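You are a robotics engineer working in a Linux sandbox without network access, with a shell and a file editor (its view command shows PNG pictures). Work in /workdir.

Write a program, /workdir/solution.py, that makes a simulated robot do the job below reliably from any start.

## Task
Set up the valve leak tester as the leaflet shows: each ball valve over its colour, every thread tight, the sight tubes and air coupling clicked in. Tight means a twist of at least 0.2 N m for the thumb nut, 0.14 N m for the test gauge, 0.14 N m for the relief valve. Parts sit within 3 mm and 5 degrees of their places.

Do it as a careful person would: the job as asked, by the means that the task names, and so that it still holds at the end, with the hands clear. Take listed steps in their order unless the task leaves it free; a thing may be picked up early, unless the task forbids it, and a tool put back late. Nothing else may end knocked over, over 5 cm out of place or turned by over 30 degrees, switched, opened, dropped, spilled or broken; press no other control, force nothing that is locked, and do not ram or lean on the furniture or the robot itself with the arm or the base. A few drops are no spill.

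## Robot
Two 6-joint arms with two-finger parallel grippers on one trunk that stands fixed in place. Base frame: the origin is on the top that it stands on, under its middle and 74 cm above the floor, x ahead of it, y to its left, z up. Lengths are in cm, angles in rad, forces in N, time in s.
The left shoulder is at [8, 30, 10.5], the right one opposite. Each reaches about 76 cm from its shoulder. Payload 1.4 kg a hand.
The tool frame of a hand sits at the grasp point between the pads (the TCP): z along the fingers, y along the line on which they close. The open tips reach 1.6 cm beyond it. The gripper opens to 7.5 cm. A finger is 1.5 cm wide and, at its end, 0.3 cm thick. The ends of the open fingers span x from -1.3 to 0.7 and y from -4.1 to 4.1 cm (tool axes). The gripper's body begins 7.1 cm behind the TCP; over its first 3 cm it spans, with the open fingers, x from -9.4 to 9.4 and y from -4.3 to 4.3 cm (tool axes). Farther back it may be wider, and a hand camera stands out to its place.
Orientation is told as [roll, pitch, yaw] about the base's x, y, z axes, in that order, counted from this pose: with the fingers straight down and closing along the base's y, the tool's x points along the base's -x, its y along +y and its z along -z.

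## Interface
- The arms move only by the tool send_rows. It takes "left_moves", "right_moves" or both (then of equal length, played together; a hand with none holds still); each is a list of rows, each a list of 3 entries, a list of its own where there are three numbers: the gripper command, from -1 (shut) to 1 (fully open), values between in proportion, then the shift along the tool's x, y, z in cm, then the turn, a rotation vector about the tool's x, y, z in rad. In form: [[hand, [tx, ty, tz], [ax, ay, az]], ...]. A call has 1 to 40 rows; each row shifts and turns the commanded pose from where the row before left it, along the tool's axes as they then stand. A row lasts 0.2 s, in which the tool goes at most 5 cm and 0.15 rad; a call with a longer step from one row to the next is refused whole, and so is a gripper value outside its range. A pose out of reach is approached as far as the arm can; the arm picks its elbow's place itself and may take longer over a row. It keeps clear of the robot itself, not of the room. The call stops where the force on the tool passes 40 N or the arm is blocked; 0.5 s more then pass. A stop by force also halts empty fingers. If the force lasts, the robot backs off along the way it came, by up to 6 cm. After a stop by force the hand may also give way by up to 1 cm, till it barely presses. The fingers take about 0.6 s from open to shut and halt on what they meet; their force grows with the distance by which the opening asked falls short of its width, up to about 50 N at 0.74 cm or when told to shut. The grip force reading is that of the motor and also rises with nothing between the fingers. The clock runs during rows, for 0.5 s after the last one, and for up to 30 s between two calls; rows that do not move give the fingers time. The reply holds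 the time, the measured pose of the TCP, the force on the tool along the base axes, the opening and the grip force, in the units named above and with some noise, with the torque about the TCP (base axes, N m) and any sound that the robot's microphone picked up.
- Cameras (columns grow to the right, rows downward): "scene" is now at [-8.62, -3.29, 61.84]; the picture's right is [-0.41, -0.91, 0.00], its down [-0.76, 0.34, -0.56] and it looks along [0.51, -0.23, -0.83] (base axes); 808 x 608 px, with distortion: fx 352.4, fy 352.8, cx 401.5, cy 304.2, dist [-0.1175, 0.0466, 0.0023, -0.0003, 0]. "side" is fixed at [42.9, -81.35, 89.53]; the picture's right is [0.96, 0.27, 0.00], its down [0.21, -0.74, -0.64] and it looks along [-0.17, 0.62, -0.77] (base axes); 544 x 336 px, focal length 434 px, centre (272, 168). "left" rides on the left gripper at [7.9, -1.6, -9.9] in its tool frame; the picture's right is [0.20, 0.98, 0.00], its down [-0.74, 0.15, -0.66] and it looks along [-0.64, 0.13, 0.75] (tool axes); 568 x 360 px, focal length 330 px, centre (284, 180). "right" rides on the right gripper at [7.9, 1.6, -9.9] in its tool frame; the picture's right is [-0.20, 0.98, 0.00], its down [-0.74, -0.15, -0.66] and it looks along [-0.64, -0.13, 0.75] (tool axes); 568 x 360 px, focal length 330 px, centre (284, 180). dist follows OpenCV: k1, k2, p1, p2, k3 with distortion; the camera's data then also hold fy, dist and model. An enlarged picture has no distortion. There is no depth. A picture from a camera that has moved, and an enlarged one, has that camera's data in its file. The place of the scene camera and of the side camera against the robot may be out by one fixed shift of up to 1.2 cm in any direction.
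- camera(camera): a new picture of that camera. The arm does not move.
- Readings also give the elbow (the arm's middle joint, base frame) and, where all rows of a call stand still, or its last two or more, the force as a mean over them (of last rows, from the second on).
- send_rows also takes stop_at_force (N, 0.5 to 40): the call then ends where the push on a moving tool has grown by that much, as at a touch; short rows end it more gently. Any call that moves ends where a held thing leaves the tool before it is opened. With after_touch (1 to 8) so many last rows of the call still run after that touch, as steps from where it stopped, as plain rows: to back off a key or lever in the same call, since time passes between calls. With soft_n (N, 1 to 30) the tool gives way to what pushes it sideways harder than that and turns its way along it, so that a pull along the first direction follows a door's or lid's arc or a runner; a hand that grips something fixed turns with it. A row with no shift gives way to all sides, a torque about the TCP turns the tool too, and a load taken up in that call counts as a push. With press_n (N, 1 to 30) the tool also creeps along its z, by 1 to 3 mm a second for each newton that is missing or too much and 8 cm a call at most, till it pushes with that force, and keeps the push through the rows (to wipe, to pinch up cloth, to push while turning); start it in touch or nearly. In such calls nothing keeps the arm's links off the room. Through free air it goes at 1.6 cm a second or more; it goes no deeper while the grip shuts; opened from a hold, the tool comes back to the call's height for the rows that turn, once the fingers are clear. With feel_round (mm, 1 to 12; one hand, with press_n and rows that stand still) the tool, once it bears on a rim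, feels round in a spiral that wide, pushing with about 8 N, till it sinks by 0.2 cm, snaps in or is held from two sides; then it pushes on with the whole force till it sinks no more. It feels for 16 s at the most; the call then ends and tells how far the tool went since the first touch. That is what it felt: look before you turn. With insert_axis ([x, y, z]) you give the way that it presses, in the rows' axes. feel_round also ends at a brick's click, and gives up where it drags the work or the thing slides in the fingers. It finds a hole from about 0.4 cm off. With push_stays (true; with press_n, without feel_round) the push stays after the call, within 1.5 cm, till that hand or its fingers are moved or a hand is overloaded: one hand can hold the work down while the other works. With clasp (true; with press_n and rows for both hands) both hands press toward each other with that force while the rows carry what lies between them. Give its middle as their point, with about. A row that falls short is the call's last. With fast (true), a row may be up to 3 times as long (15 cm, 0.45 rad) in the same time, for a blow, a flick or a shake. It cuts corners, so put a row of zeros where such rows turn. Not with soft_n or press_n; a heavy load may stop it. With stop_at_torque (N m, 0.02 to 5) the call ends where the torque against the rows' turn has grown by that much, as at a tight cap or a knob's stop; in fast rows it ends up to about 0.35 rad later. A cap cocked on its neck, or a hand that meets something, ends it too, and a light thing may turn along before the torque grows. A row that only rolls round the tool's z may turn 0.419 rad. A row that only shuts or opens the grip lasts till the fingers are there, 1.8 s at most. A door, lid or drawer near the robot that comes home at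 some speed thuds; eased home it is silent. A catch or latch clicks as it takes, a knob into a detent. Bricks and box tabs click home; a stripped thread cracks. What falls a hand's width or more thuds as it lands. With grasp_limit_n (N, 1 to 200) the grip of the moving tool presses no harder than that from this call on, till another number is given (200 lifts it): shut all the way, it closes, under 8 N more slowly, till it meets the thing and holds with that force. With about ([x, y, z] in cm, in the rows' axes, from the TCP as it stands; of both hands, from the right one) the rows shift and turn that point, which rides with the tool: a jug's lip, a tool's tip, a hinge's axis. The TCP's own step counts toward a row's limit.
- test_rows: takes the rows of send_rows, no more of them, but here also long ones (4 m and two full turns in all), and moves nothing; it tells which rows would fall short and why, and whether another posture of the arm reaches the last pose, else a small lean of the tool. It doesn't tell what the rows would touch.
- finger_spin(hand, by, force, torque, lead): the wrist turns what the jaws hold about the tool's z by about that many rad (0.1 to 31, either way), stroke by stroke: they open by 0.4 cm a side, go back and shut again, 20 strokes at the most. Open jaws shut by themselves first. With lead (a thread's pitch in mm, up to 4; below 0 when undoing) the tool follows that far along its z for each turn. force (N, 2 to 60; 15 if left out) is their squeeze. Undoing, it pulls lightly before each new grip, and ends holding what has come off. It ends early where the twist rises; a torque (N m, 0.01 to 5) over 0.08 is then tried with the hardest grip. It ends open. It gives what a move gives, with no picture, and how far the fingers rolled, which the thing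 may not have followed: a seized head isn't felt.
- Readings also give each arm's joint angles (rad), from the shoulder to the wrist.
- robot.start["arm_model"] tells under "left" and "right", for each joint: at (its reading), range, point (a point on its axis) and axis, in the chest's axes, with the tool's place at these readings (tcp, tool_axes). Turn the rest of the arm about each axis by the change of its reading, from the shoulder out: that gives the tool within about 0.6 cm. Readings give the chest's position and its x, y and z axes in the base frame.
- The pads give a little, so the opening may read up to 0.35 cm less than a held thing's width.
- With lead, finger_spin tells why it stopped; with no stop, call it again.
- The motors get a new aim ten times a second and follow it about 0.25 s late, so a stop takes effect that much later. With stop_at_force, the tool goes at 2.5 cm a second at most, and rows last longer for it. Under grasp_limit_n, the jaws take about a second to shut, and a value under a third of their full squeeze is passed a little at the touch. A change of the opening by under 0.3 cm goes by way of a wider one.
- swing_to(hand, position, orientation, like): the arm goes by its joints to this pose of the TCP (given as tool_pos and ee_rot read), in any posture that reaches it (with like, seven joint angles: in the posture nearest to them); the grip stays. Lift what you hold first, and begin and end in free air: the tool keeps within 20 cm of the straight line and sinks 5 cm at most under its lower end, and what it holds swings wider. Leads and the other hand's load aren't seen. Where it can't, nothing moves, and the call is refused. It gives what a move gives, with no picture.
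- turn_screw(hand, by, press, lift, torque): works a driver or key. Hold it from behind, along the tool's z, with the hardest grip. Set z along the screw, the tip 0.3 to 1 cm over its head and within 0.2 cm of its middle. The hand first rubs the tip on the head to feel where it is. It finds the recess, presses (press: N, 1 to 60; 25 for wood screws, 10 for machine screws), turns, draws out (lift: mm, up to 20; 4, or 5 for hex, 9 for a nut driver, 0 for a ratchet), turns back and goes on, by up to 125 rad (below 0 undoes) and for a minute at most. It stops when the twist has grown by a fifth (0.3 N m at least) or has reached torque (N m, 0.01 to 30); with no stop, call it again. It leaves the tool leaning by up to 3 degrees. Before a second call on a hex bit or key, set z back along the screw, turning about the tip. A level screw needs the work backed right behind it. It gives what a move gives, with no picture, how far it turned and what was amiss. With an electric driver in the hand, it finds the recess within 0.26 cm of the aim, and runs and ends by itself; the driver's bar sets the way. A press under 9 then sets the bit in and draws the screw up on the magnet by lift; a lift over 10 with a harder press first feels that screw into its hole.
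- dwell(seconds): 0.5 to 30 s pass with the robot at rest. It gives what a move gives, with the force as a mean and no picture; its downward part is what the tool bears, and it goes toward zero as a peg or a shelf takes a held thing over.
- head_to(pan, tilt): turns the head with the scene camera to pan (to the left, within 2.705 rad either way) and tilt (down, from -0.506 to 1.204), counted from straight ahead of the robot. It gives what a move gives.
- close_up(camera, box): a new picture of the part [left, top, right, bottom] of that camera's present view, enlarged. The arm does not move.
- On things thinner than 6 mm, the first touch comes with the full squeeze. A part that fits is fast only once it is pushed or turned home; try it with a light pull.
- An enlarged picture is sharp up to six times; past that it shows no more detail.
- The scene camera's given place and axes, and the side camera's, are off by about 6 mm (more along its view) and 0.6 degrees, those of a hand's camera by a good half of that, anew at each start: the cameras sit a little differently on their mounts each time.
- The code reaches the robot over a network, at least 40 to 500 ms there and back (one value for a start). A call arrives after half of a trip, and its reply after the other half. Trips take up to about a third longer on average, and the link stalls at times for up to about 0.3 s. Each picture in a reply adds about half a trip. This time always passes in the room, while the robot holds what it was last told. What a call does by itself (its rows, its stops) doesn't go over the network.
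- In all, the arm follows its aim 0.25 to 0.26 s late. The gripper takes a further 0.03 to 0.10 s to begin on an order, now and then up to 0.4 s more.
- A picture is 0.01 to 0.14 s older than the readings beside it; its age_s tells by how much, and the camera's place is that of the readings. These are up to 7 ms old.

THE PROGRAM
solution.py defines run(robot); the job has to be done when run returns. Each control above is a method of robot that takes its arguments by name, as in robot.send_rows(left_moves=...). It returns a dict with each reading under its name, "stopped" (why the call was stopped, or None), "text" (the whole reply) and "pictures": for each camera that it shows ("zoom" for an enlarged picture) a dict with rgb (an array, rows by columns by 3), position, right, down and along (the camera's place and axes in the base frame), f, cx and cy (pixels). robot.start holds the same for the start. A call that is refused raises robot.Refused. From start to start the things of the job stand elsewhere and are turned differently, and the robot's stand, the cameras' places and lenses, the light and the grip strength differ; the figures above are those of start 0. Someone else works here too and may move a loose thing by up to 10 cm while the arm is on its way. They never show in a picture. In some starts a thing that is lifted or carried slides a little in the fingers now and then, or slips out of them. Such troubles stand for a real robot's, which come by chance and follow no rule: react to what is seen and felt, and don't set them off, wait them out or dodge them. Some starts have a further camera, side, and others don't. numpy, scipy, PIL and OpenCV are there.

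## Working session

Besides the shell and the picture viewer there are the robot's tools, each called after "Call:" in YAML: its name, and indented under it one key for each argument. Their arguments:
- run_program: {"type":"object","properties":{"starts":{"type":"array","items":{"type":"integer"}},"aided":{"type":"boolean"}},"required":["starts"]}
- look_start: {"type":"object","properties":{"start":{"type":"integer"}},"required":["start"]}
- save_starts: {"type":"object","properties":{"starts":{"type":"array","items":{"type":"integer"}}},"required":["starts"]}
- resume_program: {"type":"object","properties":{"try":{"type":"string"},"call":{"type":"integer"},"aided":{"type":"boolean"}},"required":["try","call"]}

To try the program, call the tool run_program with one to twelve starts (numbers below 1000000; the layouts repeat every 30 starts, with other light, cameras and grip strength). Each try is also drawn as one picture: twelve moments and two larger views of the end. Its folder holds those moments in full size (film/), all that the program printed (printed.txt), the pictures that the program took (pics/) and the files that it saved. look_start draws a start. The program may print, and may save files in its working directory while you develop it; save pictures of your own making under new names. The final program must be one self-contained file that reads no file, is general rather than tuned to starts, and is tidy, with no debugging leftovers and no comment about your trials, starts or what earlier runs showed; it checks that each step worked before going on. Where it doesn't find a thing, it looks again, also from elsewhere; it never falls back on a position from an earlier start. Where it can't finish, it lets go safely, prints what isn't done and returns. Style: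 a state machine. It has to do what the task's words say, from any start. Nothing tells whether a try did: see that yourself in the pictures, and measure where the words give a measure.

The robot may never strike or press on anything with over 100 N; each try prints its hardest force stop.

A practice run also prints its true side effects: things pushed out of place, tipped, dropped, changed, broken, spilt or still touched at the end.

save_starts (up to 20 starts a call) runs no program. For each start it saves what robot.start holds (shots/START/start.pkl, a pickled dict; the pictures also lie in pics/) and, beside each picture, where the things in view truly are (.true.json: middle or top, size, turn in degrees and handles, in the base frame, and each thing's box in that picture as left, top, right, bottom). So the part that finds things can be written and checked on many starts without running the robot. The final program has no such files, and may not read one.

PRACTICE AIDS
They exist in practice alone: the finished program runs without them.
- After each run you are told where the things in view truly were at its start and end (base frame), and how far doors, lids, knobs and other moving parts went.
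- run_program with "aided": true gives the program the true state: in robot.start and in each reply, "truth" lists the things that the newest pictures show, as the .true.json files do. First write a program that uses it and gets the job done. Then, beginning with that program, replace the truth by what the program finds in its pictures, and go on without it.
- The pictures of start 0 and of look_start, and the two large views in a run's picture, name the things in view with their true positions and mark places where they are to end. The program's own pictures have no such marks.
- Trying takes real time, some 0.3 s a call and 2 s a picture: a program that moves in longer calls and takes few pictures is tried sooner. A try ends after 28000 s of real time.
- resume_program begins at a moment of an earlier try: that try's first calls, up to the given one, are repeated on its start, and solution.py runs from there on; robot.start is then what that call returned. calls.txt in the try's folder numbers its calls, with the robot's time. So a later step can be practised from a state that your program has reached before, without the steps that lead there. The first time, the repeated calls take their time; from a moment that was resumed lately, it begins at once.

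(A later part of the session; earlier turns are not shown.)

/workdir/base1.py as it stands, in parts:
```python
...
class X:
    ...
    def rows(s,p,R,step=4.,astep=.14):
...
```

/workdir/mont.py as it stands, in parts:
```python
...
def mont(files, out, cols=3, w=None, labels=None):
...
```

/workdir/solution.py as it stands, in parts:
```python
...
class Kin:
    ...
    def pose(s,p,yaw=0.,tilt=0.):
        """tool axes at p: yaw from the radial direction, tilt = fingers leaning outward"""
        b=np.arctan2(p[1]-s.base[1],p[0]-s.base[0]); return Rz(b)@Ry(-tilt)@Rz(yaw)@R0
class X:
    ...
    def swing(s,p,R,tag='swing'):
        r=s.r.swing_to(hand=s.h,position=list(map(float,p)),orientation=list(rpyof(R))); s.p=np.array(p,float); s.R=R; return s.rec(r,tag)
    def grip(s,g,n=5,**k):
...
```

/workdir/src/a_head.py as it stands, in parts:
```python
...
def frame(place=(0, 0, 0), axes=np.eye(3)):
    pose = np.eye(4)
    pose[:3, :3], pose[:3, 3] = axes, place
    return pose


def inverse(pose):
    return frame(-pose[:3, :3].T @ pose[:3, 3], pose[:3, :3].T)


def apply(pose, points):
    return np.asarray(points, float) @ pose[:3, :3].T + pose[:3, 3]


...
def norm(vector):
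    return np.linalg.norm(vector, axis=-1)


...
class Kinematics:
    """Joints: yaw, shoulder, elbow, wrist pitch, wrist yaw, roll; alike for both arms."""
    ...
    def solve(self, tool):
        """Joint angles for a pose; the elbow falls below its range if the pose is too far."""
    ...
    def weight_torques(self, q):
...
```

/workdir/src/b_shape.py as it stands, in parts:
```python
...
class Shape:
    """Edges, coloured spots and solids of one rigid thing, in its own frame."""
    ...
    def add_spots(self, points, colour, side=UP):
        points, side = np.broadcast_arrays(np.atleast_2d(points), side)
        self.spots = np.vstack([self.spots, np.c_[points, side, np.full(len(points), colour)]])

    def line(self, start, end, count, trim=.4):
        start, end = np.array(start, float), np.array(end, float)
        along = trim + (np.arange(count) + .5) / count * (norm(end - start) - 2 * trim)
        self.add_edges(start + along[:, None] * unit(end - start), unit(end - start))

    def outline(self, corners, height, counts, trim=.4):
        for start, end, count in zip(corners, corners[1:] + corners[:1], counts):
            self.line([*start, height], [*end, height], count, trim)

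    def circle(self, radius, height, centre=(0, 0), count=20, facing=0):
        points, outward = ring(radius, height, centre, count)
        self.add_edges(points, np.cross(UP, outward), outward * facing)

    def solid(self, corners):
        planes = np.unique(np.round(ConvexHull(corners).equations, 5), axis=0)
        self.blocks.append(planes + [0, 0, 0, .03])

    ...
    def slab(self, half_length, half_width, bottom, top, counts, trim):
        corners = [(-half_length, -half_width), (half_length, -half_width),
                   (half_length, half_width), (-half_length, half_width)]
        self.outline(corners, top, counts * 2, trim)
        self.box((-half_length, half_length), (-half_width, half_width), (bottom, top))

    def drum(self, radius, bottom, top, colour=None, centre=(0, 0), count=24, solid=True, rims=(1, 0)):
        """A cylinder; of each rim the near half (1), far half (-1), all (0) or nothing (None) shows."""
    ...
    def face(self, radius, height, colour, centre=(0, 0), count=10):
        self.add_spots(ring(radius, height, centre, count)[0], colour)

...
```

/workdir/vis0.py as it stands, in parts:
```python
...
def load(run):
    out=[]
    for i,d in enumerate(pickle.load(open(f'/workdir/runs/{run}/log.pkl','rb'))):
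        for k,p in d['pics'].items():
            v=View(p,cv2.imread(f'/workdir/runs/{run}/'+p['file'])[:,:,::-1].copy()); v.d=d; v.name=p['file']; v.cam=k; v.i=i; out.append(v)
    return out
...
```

View /workdir/tmp/a.png

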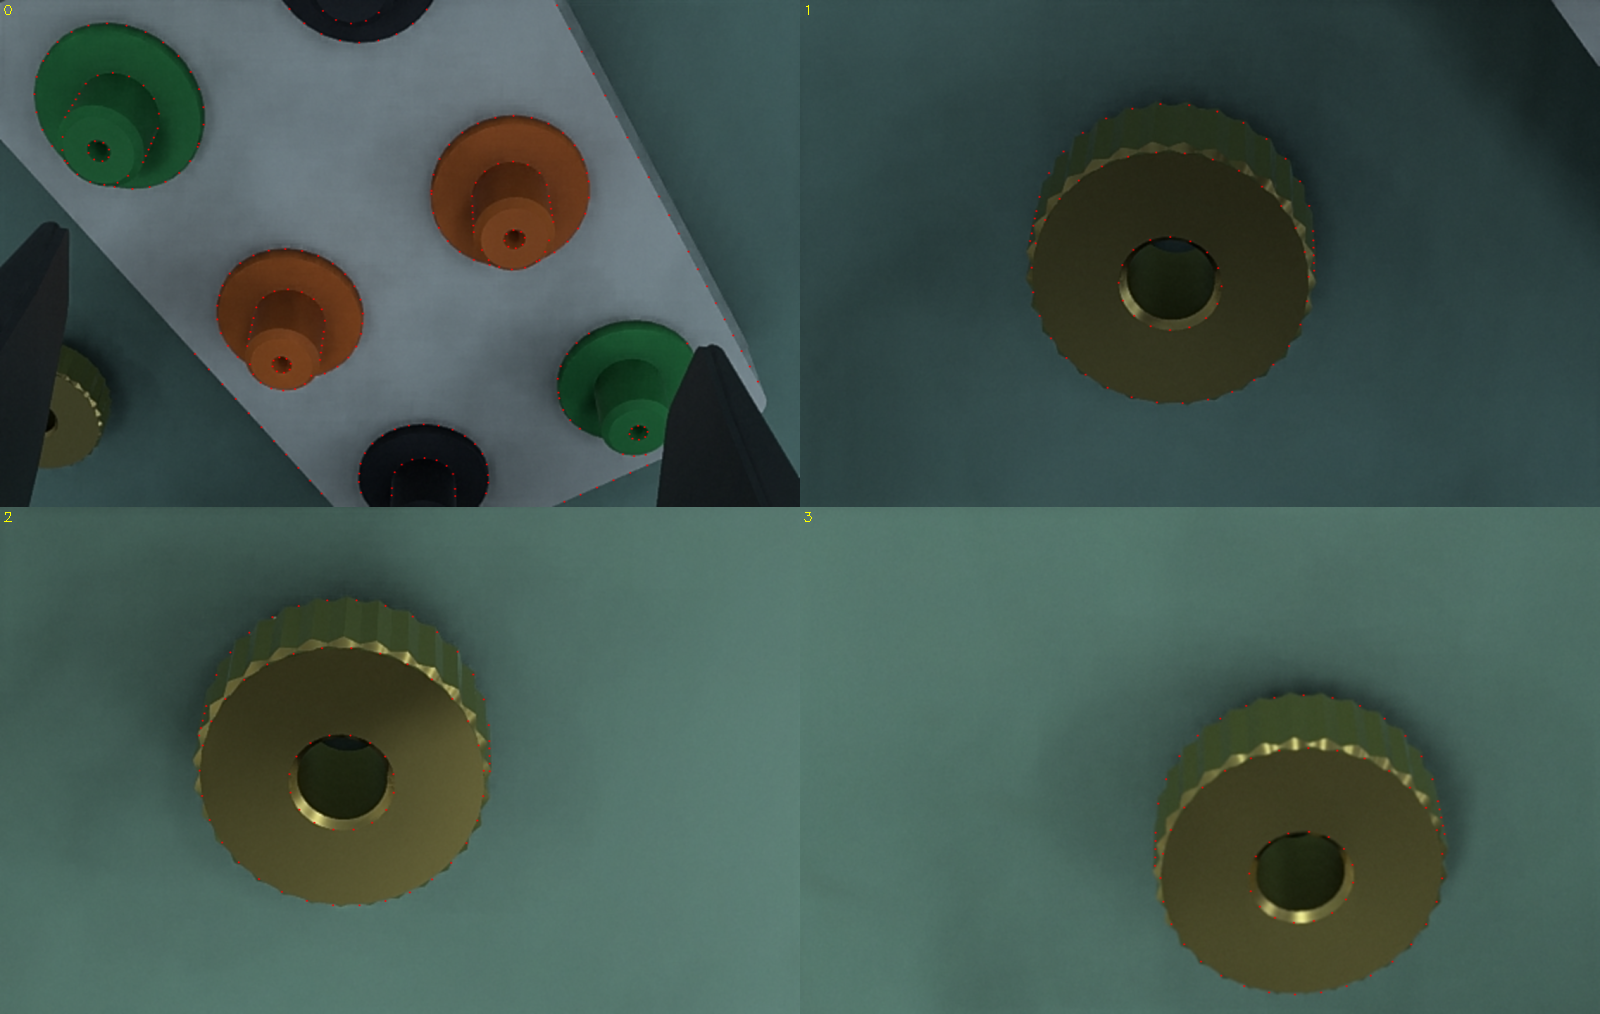

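```bash
cd /workdir; cat > lag0.py <<'E'
from dev_models import *
import matplotlib
E
python3 -c "import matplotlib; print(matplotlib.__version__)"; cat > lag0.py <<'E'
from dev_models import *
for r in ['004_start1','005_start1','006_start2','006_start3','006_start6','006_start7']:
    try: L=pickle.load(open(f'runs/{r}/log.pkl','rb'))
    except Exception as e: print(r,e); continue
    K=Kinematics('right' if r[-1] in '67' else 'left'); rows=[]; pq=None
    for d in L:
        if 'clock' not in d or 'left_opening' not in d or 'q' not in d: continue
        qc=K.solve(frame(*d['cmd'])); q=d['q']
        if pq is not None and d['tag']!='grip': rows.append(np.r_[q-pq,qc-q,K.weight_torques(q)])
        pq=q
    A=np.array(rows); print(r,len(A))
    for j in range(6):
        o=[]
        for sg in(1,-1):
            k=(A[:,j]*sg>.02)&(abs(A[:,6+j])<.08); o.append(' '.join(f'{e*1000:.0f}'+(f'({t:.1f})' if j in(1,2) else '') for e,t in sorted(zip(A[k,6+j],A[k,12+j]),key=lambda x:x[1])[::max(1,k.sum()//7)]))
        print('  J',j+1,'+',o[0],' | -',o[1])
E
python3 lag0.py
```

```text
004_start1 0Traceback (most recent call last):
  File "<string>", line 1, in <module>
    import matplotlib; print(matplotlib.__version__)
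    ^^^^^^^^^^^^^^^^^
ModuleNotFoundError: No module named 'matplotlib'
Traceback (most recent call last):
  File "/workdir/lag0.py", line 15, in <module>
    k=(A[:,j]*sg>.02)&(abs(A[:,6+j])<.08); o.append(' '.join(f'{e*1000:.0f}'+(f'({t:.1f})' if j in(1,2) else '') for e,t in sorted(zip(A[k,6+j],A[k,12+j]),key=lambda x:x[1])[::max(1,k.sum()//7)]))
       ~^^^^^
IndexError: too many indices for array: array is 1-dimensional, but 2 were indexed
```

```bash
cd /workdir; sed -i "s/'004_start1',//" lag0.py; python3 lag0.py
```

```text
005_start1 55
  J 1 + 6 5 6 8 7 6 5 6 6 7 2 4 7  | - -3 -7 -1 -3 -4 -2 -4 -7 -7
  J 2 + 5(3.7) 12(4.0) 7(4.3) 9(4.3) 8(4.4) 9(4.5) 8(5.3) 4(5.3) 10(5.9) 6(6.2) 18(8.4)  | - -11(2.9) -2(3.5) -10(3.6) -5(3.7) -5(3.7) -1(3.9) -5(3.9) -11(4.2) -7(4.3) -5(4.6) -13(5.0) -15(6.9)
  J 3 + 11(4.9) 13(5.0) 7(5.0) 11(5.0) -6(5.0) 7(5.1) -2(5.1)  | - -17(4.8) -10(4.9) -15(4.9) -11(5.0) -10(5.0) -15(5.0) -15(5.0) -15(5.0) -27(5.1) -11(5.1)
  J 4 + 14 5 5 10 9 10 9 11 4 10  | - -8 -5 -13 -8 -8 -9 1 5 -16
  J 5 +   | - 
  J 6 + 3 3 20 14 6 9 13 11  | - 1 -7 -4 -13 -4 -7
006_start2 5
  J 1 + 6 2  | - -4 -4 -7
  J 2 + 14(8.8) 7(10.5) 22(11.0)  | - -9(4.1) -7(4.8)
  J 3 + 5(5.0) 12(5.0)  | - -2(4.9) -7(5.0) -18(5.0)
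  J 4 + 1 1  | - -4
  J 5 +   | - 
  J 6 +   | - 
006_start3 5
  J 1 + 6 8  | - 5 -6 -5
  J 2 + 18(5.5) 13(6.1) 17(8.3) 21(11.3)  | - -11(4.8)
  J 3 + 4(5.0)  | - -23(4.9) -11(4.9) -18(5.0) -17(5.0)
  J 4 + 6  | - -3 -9 -5 -3
  J 5 +   | - 
  J 6 +   | - 
006_start6 5
  J 1 + -1 5  | - -4 -1
  J 2 + 8(8.5) 26(11.3) 13(11.8)  | - 0(2.6) -25(4.9)
  J 3 + 19(4.9) 2(5.0)  | - 4(4.9) -30(5.0) -13(5.5)
  J 4 + -7 11  | - -7 -2
  J 5 +   | - 
  J 6 +   | - 
006_start7 5
  J 1 + 5 4  | - -2 -2 -0
  J 2 + 5(8.1) 14(10.4) 7(11.8)  | - -3(3.2) -9(4.8)
  J 3 + 3(4.9) 7(5.0)  | - 3(5.0) -10(5.0) 3(5.1)
  J 4 + -0 -8 -7  | - -2
  J 5 +   | - 
  J 6 +   | - 
```

```bash
cd /workdir; cat > src/c_models.py <<'E'


BLOCK_TOP = 3.0
HOLES = [3.6 * (i - 2.5) for i in range(6)]
STUDS = (-13.8, 13.8)
PORTS = {'gauge': (-7.8, 6.4), 'relief valve': (1.0, 6.4), 'coupling': (8.4, 6.4)}
FLANGE = 0.25
PLATE_THICKNESS = 1.2


def manifold_shape():
    """Origin: on the top face, amid the six holes; x towards the air port, y towards the ports."""
    shape = Shape()
    shape.outline([(-15.45, -2.82), (15.45, -2.82), (15.45, 2.82), (10.83, 2.82), (10.83, 8.87),
                   (-10.83, 8.87), (-10.83, 2.82), (-15.45, 2.82)], 0, (60, 12, 9, 12, 44, 12, 9, 12))
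    shape.outline([(-15.63, -2.97), (15.63, -2.97), (15.63, 9.03), (-15.63, 9.03)], -2.07, (0, 16, 30, 16))
    shape.box((-15.45, 15.45), (-2.82, 2.82), (-BLOCK_TOP, 0))
    shape.box((-10.83, 10.83), (0, 8.87), (-BLOCK_TOP, 0))
    for x in HOLES:
        shape.circle(.64, 0, (x, 0))
    for port in PORTS.values():
        shape.circle(.52, 0, port)
    for x in STUDS:
        shape.drum(.385, 0, 3.0, centre=(x, 0), count=12, rims=(1, None))
        shape.circle(.4, -1.77, (np.sign(x) * 13.46, 6.5), 12)
    shape.add_spots([(x, y, 0) for x in np.linspace(-14.5, 14.5, 9) for y in (-2, 2)], GREY)
    shape.add_spots([(x, y, 0) for x in np.linspace(-10, 10, 7) for y in (4.5, 8)], GREY)
    shape.add_spots([(x, y, -2) for x in (-14.7, 14.7) for y in (5, 8.3)], GREY)
    return shape


def plate_shape():
    """Origin: in the middle of the underside."""
    shape = Shape()
    shape.slab(15.2, 2.2, 0, PLATE_THICKNESS, (50, 8), .7)
    for x in HOLES:
        shape.circle(1.025, PLATE_THICKNESS, (x, 0), 24)
    for x in STUDS:
        shape.circle(.43, PLATE_THICKNESS, (x, 0), 16)
    shape.add_spots([(x, y, PLATE_THICKNESS) for x in np.linspace(-14.4, 14.4, 9) for y in (-1.5, 1.5)], RED)
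    return shape


def tray_shape(half_length, half_width, height, pockets):
    """Origin: in the middle of the top face."""
    shape = Shape()
    shape.slab(half_length, half_width, -height, 0, (26, int(4 * half_width)), .6)
    spots = np.array([(x, y, 0) for x in np.linspace(-1, 1, 7) * (half_length - .45)
                      for y in np.linspace(-1, 1, 5 if half_width > 3 else 2) * (half_width - .4)])
    shape.add_spots([spot for spot in spots if norm(np.array(pockets) - spot[:2]).min() > 1.7], GREY)
    return shape


def valve_shape(colour):
    """The turned parts have their origin on the axis, at the shoulder on which they sit."""
    shape = Shape()
    shape.drum(.58, -1.7, 0, rims=(None, None))
    shape.drum(1.325, 0, .24, count=28, rims=(1, -1))
    shape.drum(.645, .24, 1.58, colour, count=16, rims=(1, None))
    shape.circle(.55, 1.67, count=16, facing=-1)
    shape.circle(.16, 1.67, count=8)
    shape.face(1., .24, colour)
    shape.face(.38, 1.67, colour, count=4)
    return shape


def nut_shape():
    shape = Shape()
    shape.drum(1.33, .63, 1.5, count=32, rims=(1, None))
    shape.circle(1.28, 1.5, count=32)
    shape.circle(.475, 1.5, count=16)
    shape.face(.88, 1.5, BRASS, count=12)
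    return shape


def gauge_shape():
    shape = Shape()
    shape.drum(2.09, .85, 2.8, BLACK, count=40, rims=(1, None))
    shape.circle(2.06, 2.8, count=40, facing=-1)
    shape.circle(1.9, 2.8, count=40)
    shape.face(1.1, 2.8, GREY)
    return shape


def relief_shape():
    shape = Shape()
    shape.drums.append((0, 0, .7, 0, 1.6))
    shape.drum(1.28, 1.57, 2.7, count=32)
    shape.drum(.385, 2.7, 3.02, count=12)
    shape.face(.85, 2.7, BRASS, count=12)
    return shape


def coupling_shape():
    shape = Shape()
    shape.drum(.85, 0, 2.07, count=20)
    shape.drum(.8, 2.12, 2.43, count=20, rims=(None, 0))
    shape.circle(.385, 2.43, count=12)
    shape.face(.58, 2.43, BLUE)
    return shape


def tube_shape():
    shape = Shape()
    shape.drum(1.275, 0, .85, BLUE, count=28, rims=(1, -1))
    shape.drum(1.03, 4.98, 5.28, count=28, solid=False, rims=(1, -1))
    shape.circle(.78, 5.28, count=24, facing=1)
    shape.circle(.78, 4.98, count=24, facing=-1)
    shape.face(.9, 5.2, BLUE, count=12)
    return shape


def finger_shape(side):
    """In tool axes, y counted from the finger's inner face."""
    def corners(*points):
        return np.array(points) * [1, side, 1]
    tip_out, knee, heel, root = corners((.56, .3, 1.78), (.6, .76, -.92), (.66, 2.47, -5.14), (.66, 2.47, -5.9))
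    tip_in, tip_far, slant, back = corners((.56, 0, 1.78), (-.46, 0, 1.78), (-1.7, .02, .5), (-4.81, .22, -3))
    far_out = corners((-.46, .2, 1.78), (-1.7, .4, .5), (-4.81, 1, -3))
    middle_in, root_in = corners((.59, .12, -.92), (.66, .34, -5.9))
    shape = Shape()
    for start, end, count in ((tip_out, knee, 20), (knee, heel, 30), (tip_in, tip_far, 6), (tip_far, slant, 12),
                              (slant, back, 30), (tip_in, root_in, 28)):
        shape.line(start, end, count, .15)
    shape.line(tip_out, tip_in, 3, .07)
    shape.solid([tip_out, knee, middle_in, tip_in, tip_far, slant, *far_out[:2]])
    shape.solid([knee, middle_in, heel, root, root_in, slant, back, *far_out[1:]])
    return shape
E
cat > src/d_view.py <<'E'


# ---------------------------------------------------------------- pictures

def log_colour(rgb):
    """Per pixel: red against green, blue against green, and the brightest channel, as logarithms."""
    level = np.log(rgb.astype(np.float32) + 6)
    return np.dstack([level[..., 0] - level[..., 1], level[..., 2] - level[..., 1], level.max(2)])


def mat_colour(rgb):
    """The colour of the green bench mat, which serves as this camera's white balance."""
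    colours = log_colour(cv2.blur(rgb, (5, 5)))[::3, ::3].reshape(-1, 3)
    greenness = -(colours[:, 0] + colours[:, 1]) / 2
    colours = colours[(greenness > .11) & (greenness < .32) & (colours[:, 2] > 4)]
    if len(colours) < 1500:
        return None
    centre = np.median(colours, 0)
    for _ in range(4):
        spread = norm((colours - centre)[:, :2])
        centre = np.median(colours[spread <= np.percentile(spread, 60)], 0)
    return centre


def ramp(value, zero, one):
    return np.clip((value - zero) / (one - zero), 0, 1)


class View:
    """One picture, freed of distortion, with its colour and edge maps."""

    def __init__(self, picture, mat, eye):
        rgb = picture['rgb']
        self.eye, self.mat = eye, mat
        self.focal = picture['f']
        self.centre = np.array([picture['cx'] - .5, picture['cy'] - .5])
        if picture.get('dist') is not None:
            ideal = np.array([[self.focal, 0, self.centre[0]], [0, self.focal, self.centre[1]], [0, 0, 1]])
            lens = ideal.copy()
            lens[1, 1] = picture.get('fy', self.focal)
            rgb = cv2.undistort(rgb, lens, np.array(picture['dist'], float), None, ideal)
        self.rgb = rgb
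        self.size = np.array(rgb.shape[1::-1])
        self.smooth = cv2.GaussianBlur(np.sqrt(rgb.astype(np.float32) / 255), (0, 0), .7)
        self.colours = self.classify()
        self.edge_maps = None

    @staticmethod
    def given_pose(picture):
        left, _, right = np.linalg.svd(np.array([picture['right'], picture['down'], picture['along']], float).T)
        return frame(picture['position'], left @ right)

    def classify(self):
        red, blue, light = np.moveaxis(log_colour(cv2.GaussianBlur(self.rgb, (0, 0), .8)) - self.mat, 2, 0)
        red, blue = red - .2, blue - .08
        green, tint = -(red + blue) / 2, np.hypot(red, blue)
        maps = {MAT: ramp(np.hypot(red + .2, blue + .08), .16, .08) * ramp(light, -1.2, -.9),
                GREY: ramp(green, .1, .06) * ramp(tint, .3, .2) * ramp(light, -.75, -.5),
                BLACK: ramp(light, -.6, -.85) * ramp(tint, .4, .3),
                ORANGE: ramp(red, .25, .4) * ramp(blue, -.25, -.4),
                GREEN: ramp(green, .28, .42) * ramp(red, -.25, -.4),
                BLUE: ramp(blue, .15, .35) * ramp(red, .15, 0),
                RED: ramp(red, .35, .6) * ramp(blue, -.45, -.3),
                BRASS: ramp(blue, -.18, -.33) * ramp(red, -.2, -.08) * ramp(red, .45, .3)}
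        return np.array([maps[colour] for colour in range(8)], np.float32)

    def pixels(self, points):
        """Pixels of points that are given in the camera's frame."""
        return points[..., :2] / np.maximum(points[..., 2:], 1e-3) * self.focal + self.centre

    def project(self, points):
        return self.pixels(apply(inverse(self.eye.pose()), points))

    def contains(self, pixels, border=4):
        return ((pixels > border) & (pixels < self.size - 1 - border)).all(-1)

    def colour_at(self, pixels, colours):
        column, row = pixels.round().astype(int).T
        return self.colours[colours, row, column]

    def nearest_edges(self, pixels, normals, spread):
        """For each pixel the offset along its normal to a nearby edge, and a weight of trust."""
        reach = int(np.ceil(2.5 * spread))
        steps = np.arange(-2 * reach - 2, 2 * reach + 3) * .5
        along = normals[:, ::-1] * [1, -1]
        profile = 0
        for aside in (-1, 0, 1):
            at = (pixels[:, None] + aside * along[:, None] + steps[:, None] * normals[:, None]).astype(np.float32)
            profile = profile + cv2.remap(self.smooth, at[..., 0], at[..., 1], cv2.INTER_LINEAR,
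                                          borderMode=cv2.BORDER_REPLICATE) / 3
        slope = profile[:, 2:] - profile[:, :-2]
        strength = np.sqrt(slope.mean(2) ** 2 + 4 * slope.var(2))
        before, here, after = strength[:, :-2], strength[:, 1:-1], strength[:, 2:]
        peak = (here >= before) & (here > after)
        offsets = steps[2:-2] + .25 * peak * (before - after) / np.minimum(before - 2 * here + after, -1e-9)
        weights = peak * here ** 2 / (here ** 2 + .015 ** 2) * np.exp(-.5 * (offsets / spread) ** 2)
        best = np.arange(len(pixels)), weights.argmax(1)
        return offsets[best], weights[best]

    def edge_map(self, direction):
        """How strongly each pixel lies on an edge whose normal has one of eight directions."""
        if self.edge_maps is None:
            dx, dy = (cv2.Sobel(self.smooth, cv2.CV_32F, *order) / 8 for order in ((1, 0), (0, 1)))
            xx, xy, yy = (dx * dx).mean(2), (dx * dy).mean(2), (dy * dy).mean(2)
            self.edge_maps = []
            for angle in np.arange(8) * PI / 8:
                cos, sin = float(np.cos(angle)), float(np.sin(angle))
                across = (cos * cos * xx + 2 * cos * sin * xy + sin * sin * yy).clip(0)
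                edge = (np.sqrt(across) - np.sqrt((xx + yy - across).clip(0))).clip(0)
                self.edge_maps.append(cv2.GaussianBlur(edge / (edge + .01), (0, 0), 1.3))
        return self.edge_maps[direction]

    def best_shift(self, pixels, normals, spots, colours, reach):
        """The shift in the picture at which the given edges and coloured spots match best."""
        def summed(layers, indices, places):
            total = np.zeros((2 * reach + 1,) * 2, np.float32)
            inside = self.contains(places, 0)
            for index in np.unique(indices[inside]):
                layer = np.pad(layers(index), reach)
                for x, y in places[inside & (indices == index)].round().astype(int):
                    total += layer[y:y + 2 * reach + 1, x:x + 2 * reach + 1]
            return total / max(len(places), 1)
        directions = np.round(np.arctan2(normals[:, 1], normals[:, 0]) / PI * 8).astype(int) % 8
        score = summed(self.edge_map, directions, pixels) + .4 * summed(self.colours.__getitem__, colours, spots)
        row, column = np.unravel_index(score.argmax(), score.shape)
        return np.array([column - reach, row - reach]), score.max()
E
cat > build.py <<'E'
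import glob,sys
parts=sorted(glob.glob('/workdir/src/[a-y]_*.py'))
code=''.join(open(p).read() for p in parts)
if __name__=='__main__':
    extra=''.join('\n\n'+open(f).read() for f in sys.argv[1:])
    open('/workdir/solution.py','w').write(code+extra); print(len((code+extra).splitlines()),'lines')
E
cat > t_col.py <<'E'
import build; exec(build.code); import truth,pickle; from mont import mont
PAL=np.array([[90,140,90],[220,220,220],[70,0,70],[0,140,255],[0,255,0],[255,60,0],[0,0,220],[0,230,230]],np.float32)
def paint(v): return np.clip(np.einsum('khw,kc->hwc',v.colours,PAL),0,255).astype(np.uint8)
if __name__=='__main__':
    ims=[]
    for s in (0,2,8,16):
        p=truth.start(s)['pictures']['scene']; v=View(p,mat_colour(p['rgb']),None); ims.append(paint(v)[80:530,50:780]); print(np.round(v.mat,2))
    for s in (2,3,7):
        L=pickle.load(open(f'runs/006_start{s}/log.pkl','rb')); m=None
        for i in (3,1,12,25):
            p=list(L[i]['pics'].values())[0]; p['rgb']=cv2.imread(f'runs/006_start{s}/'+p['file'])[:,:,::-1].copy(); m=mat_colour(p['rgb']) if m is None else m; ims.append(paint(View(p,m,None)))
    mont(ims,'tmp/a.png',4,500)
E
python3 t_col.py
```

```text
[-0.23 -0.12  4.79]
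[-0.3  -0.03  4.91]
[-0.28 -0.2   4.88]
[-0.16 -0.17  4.85]
```

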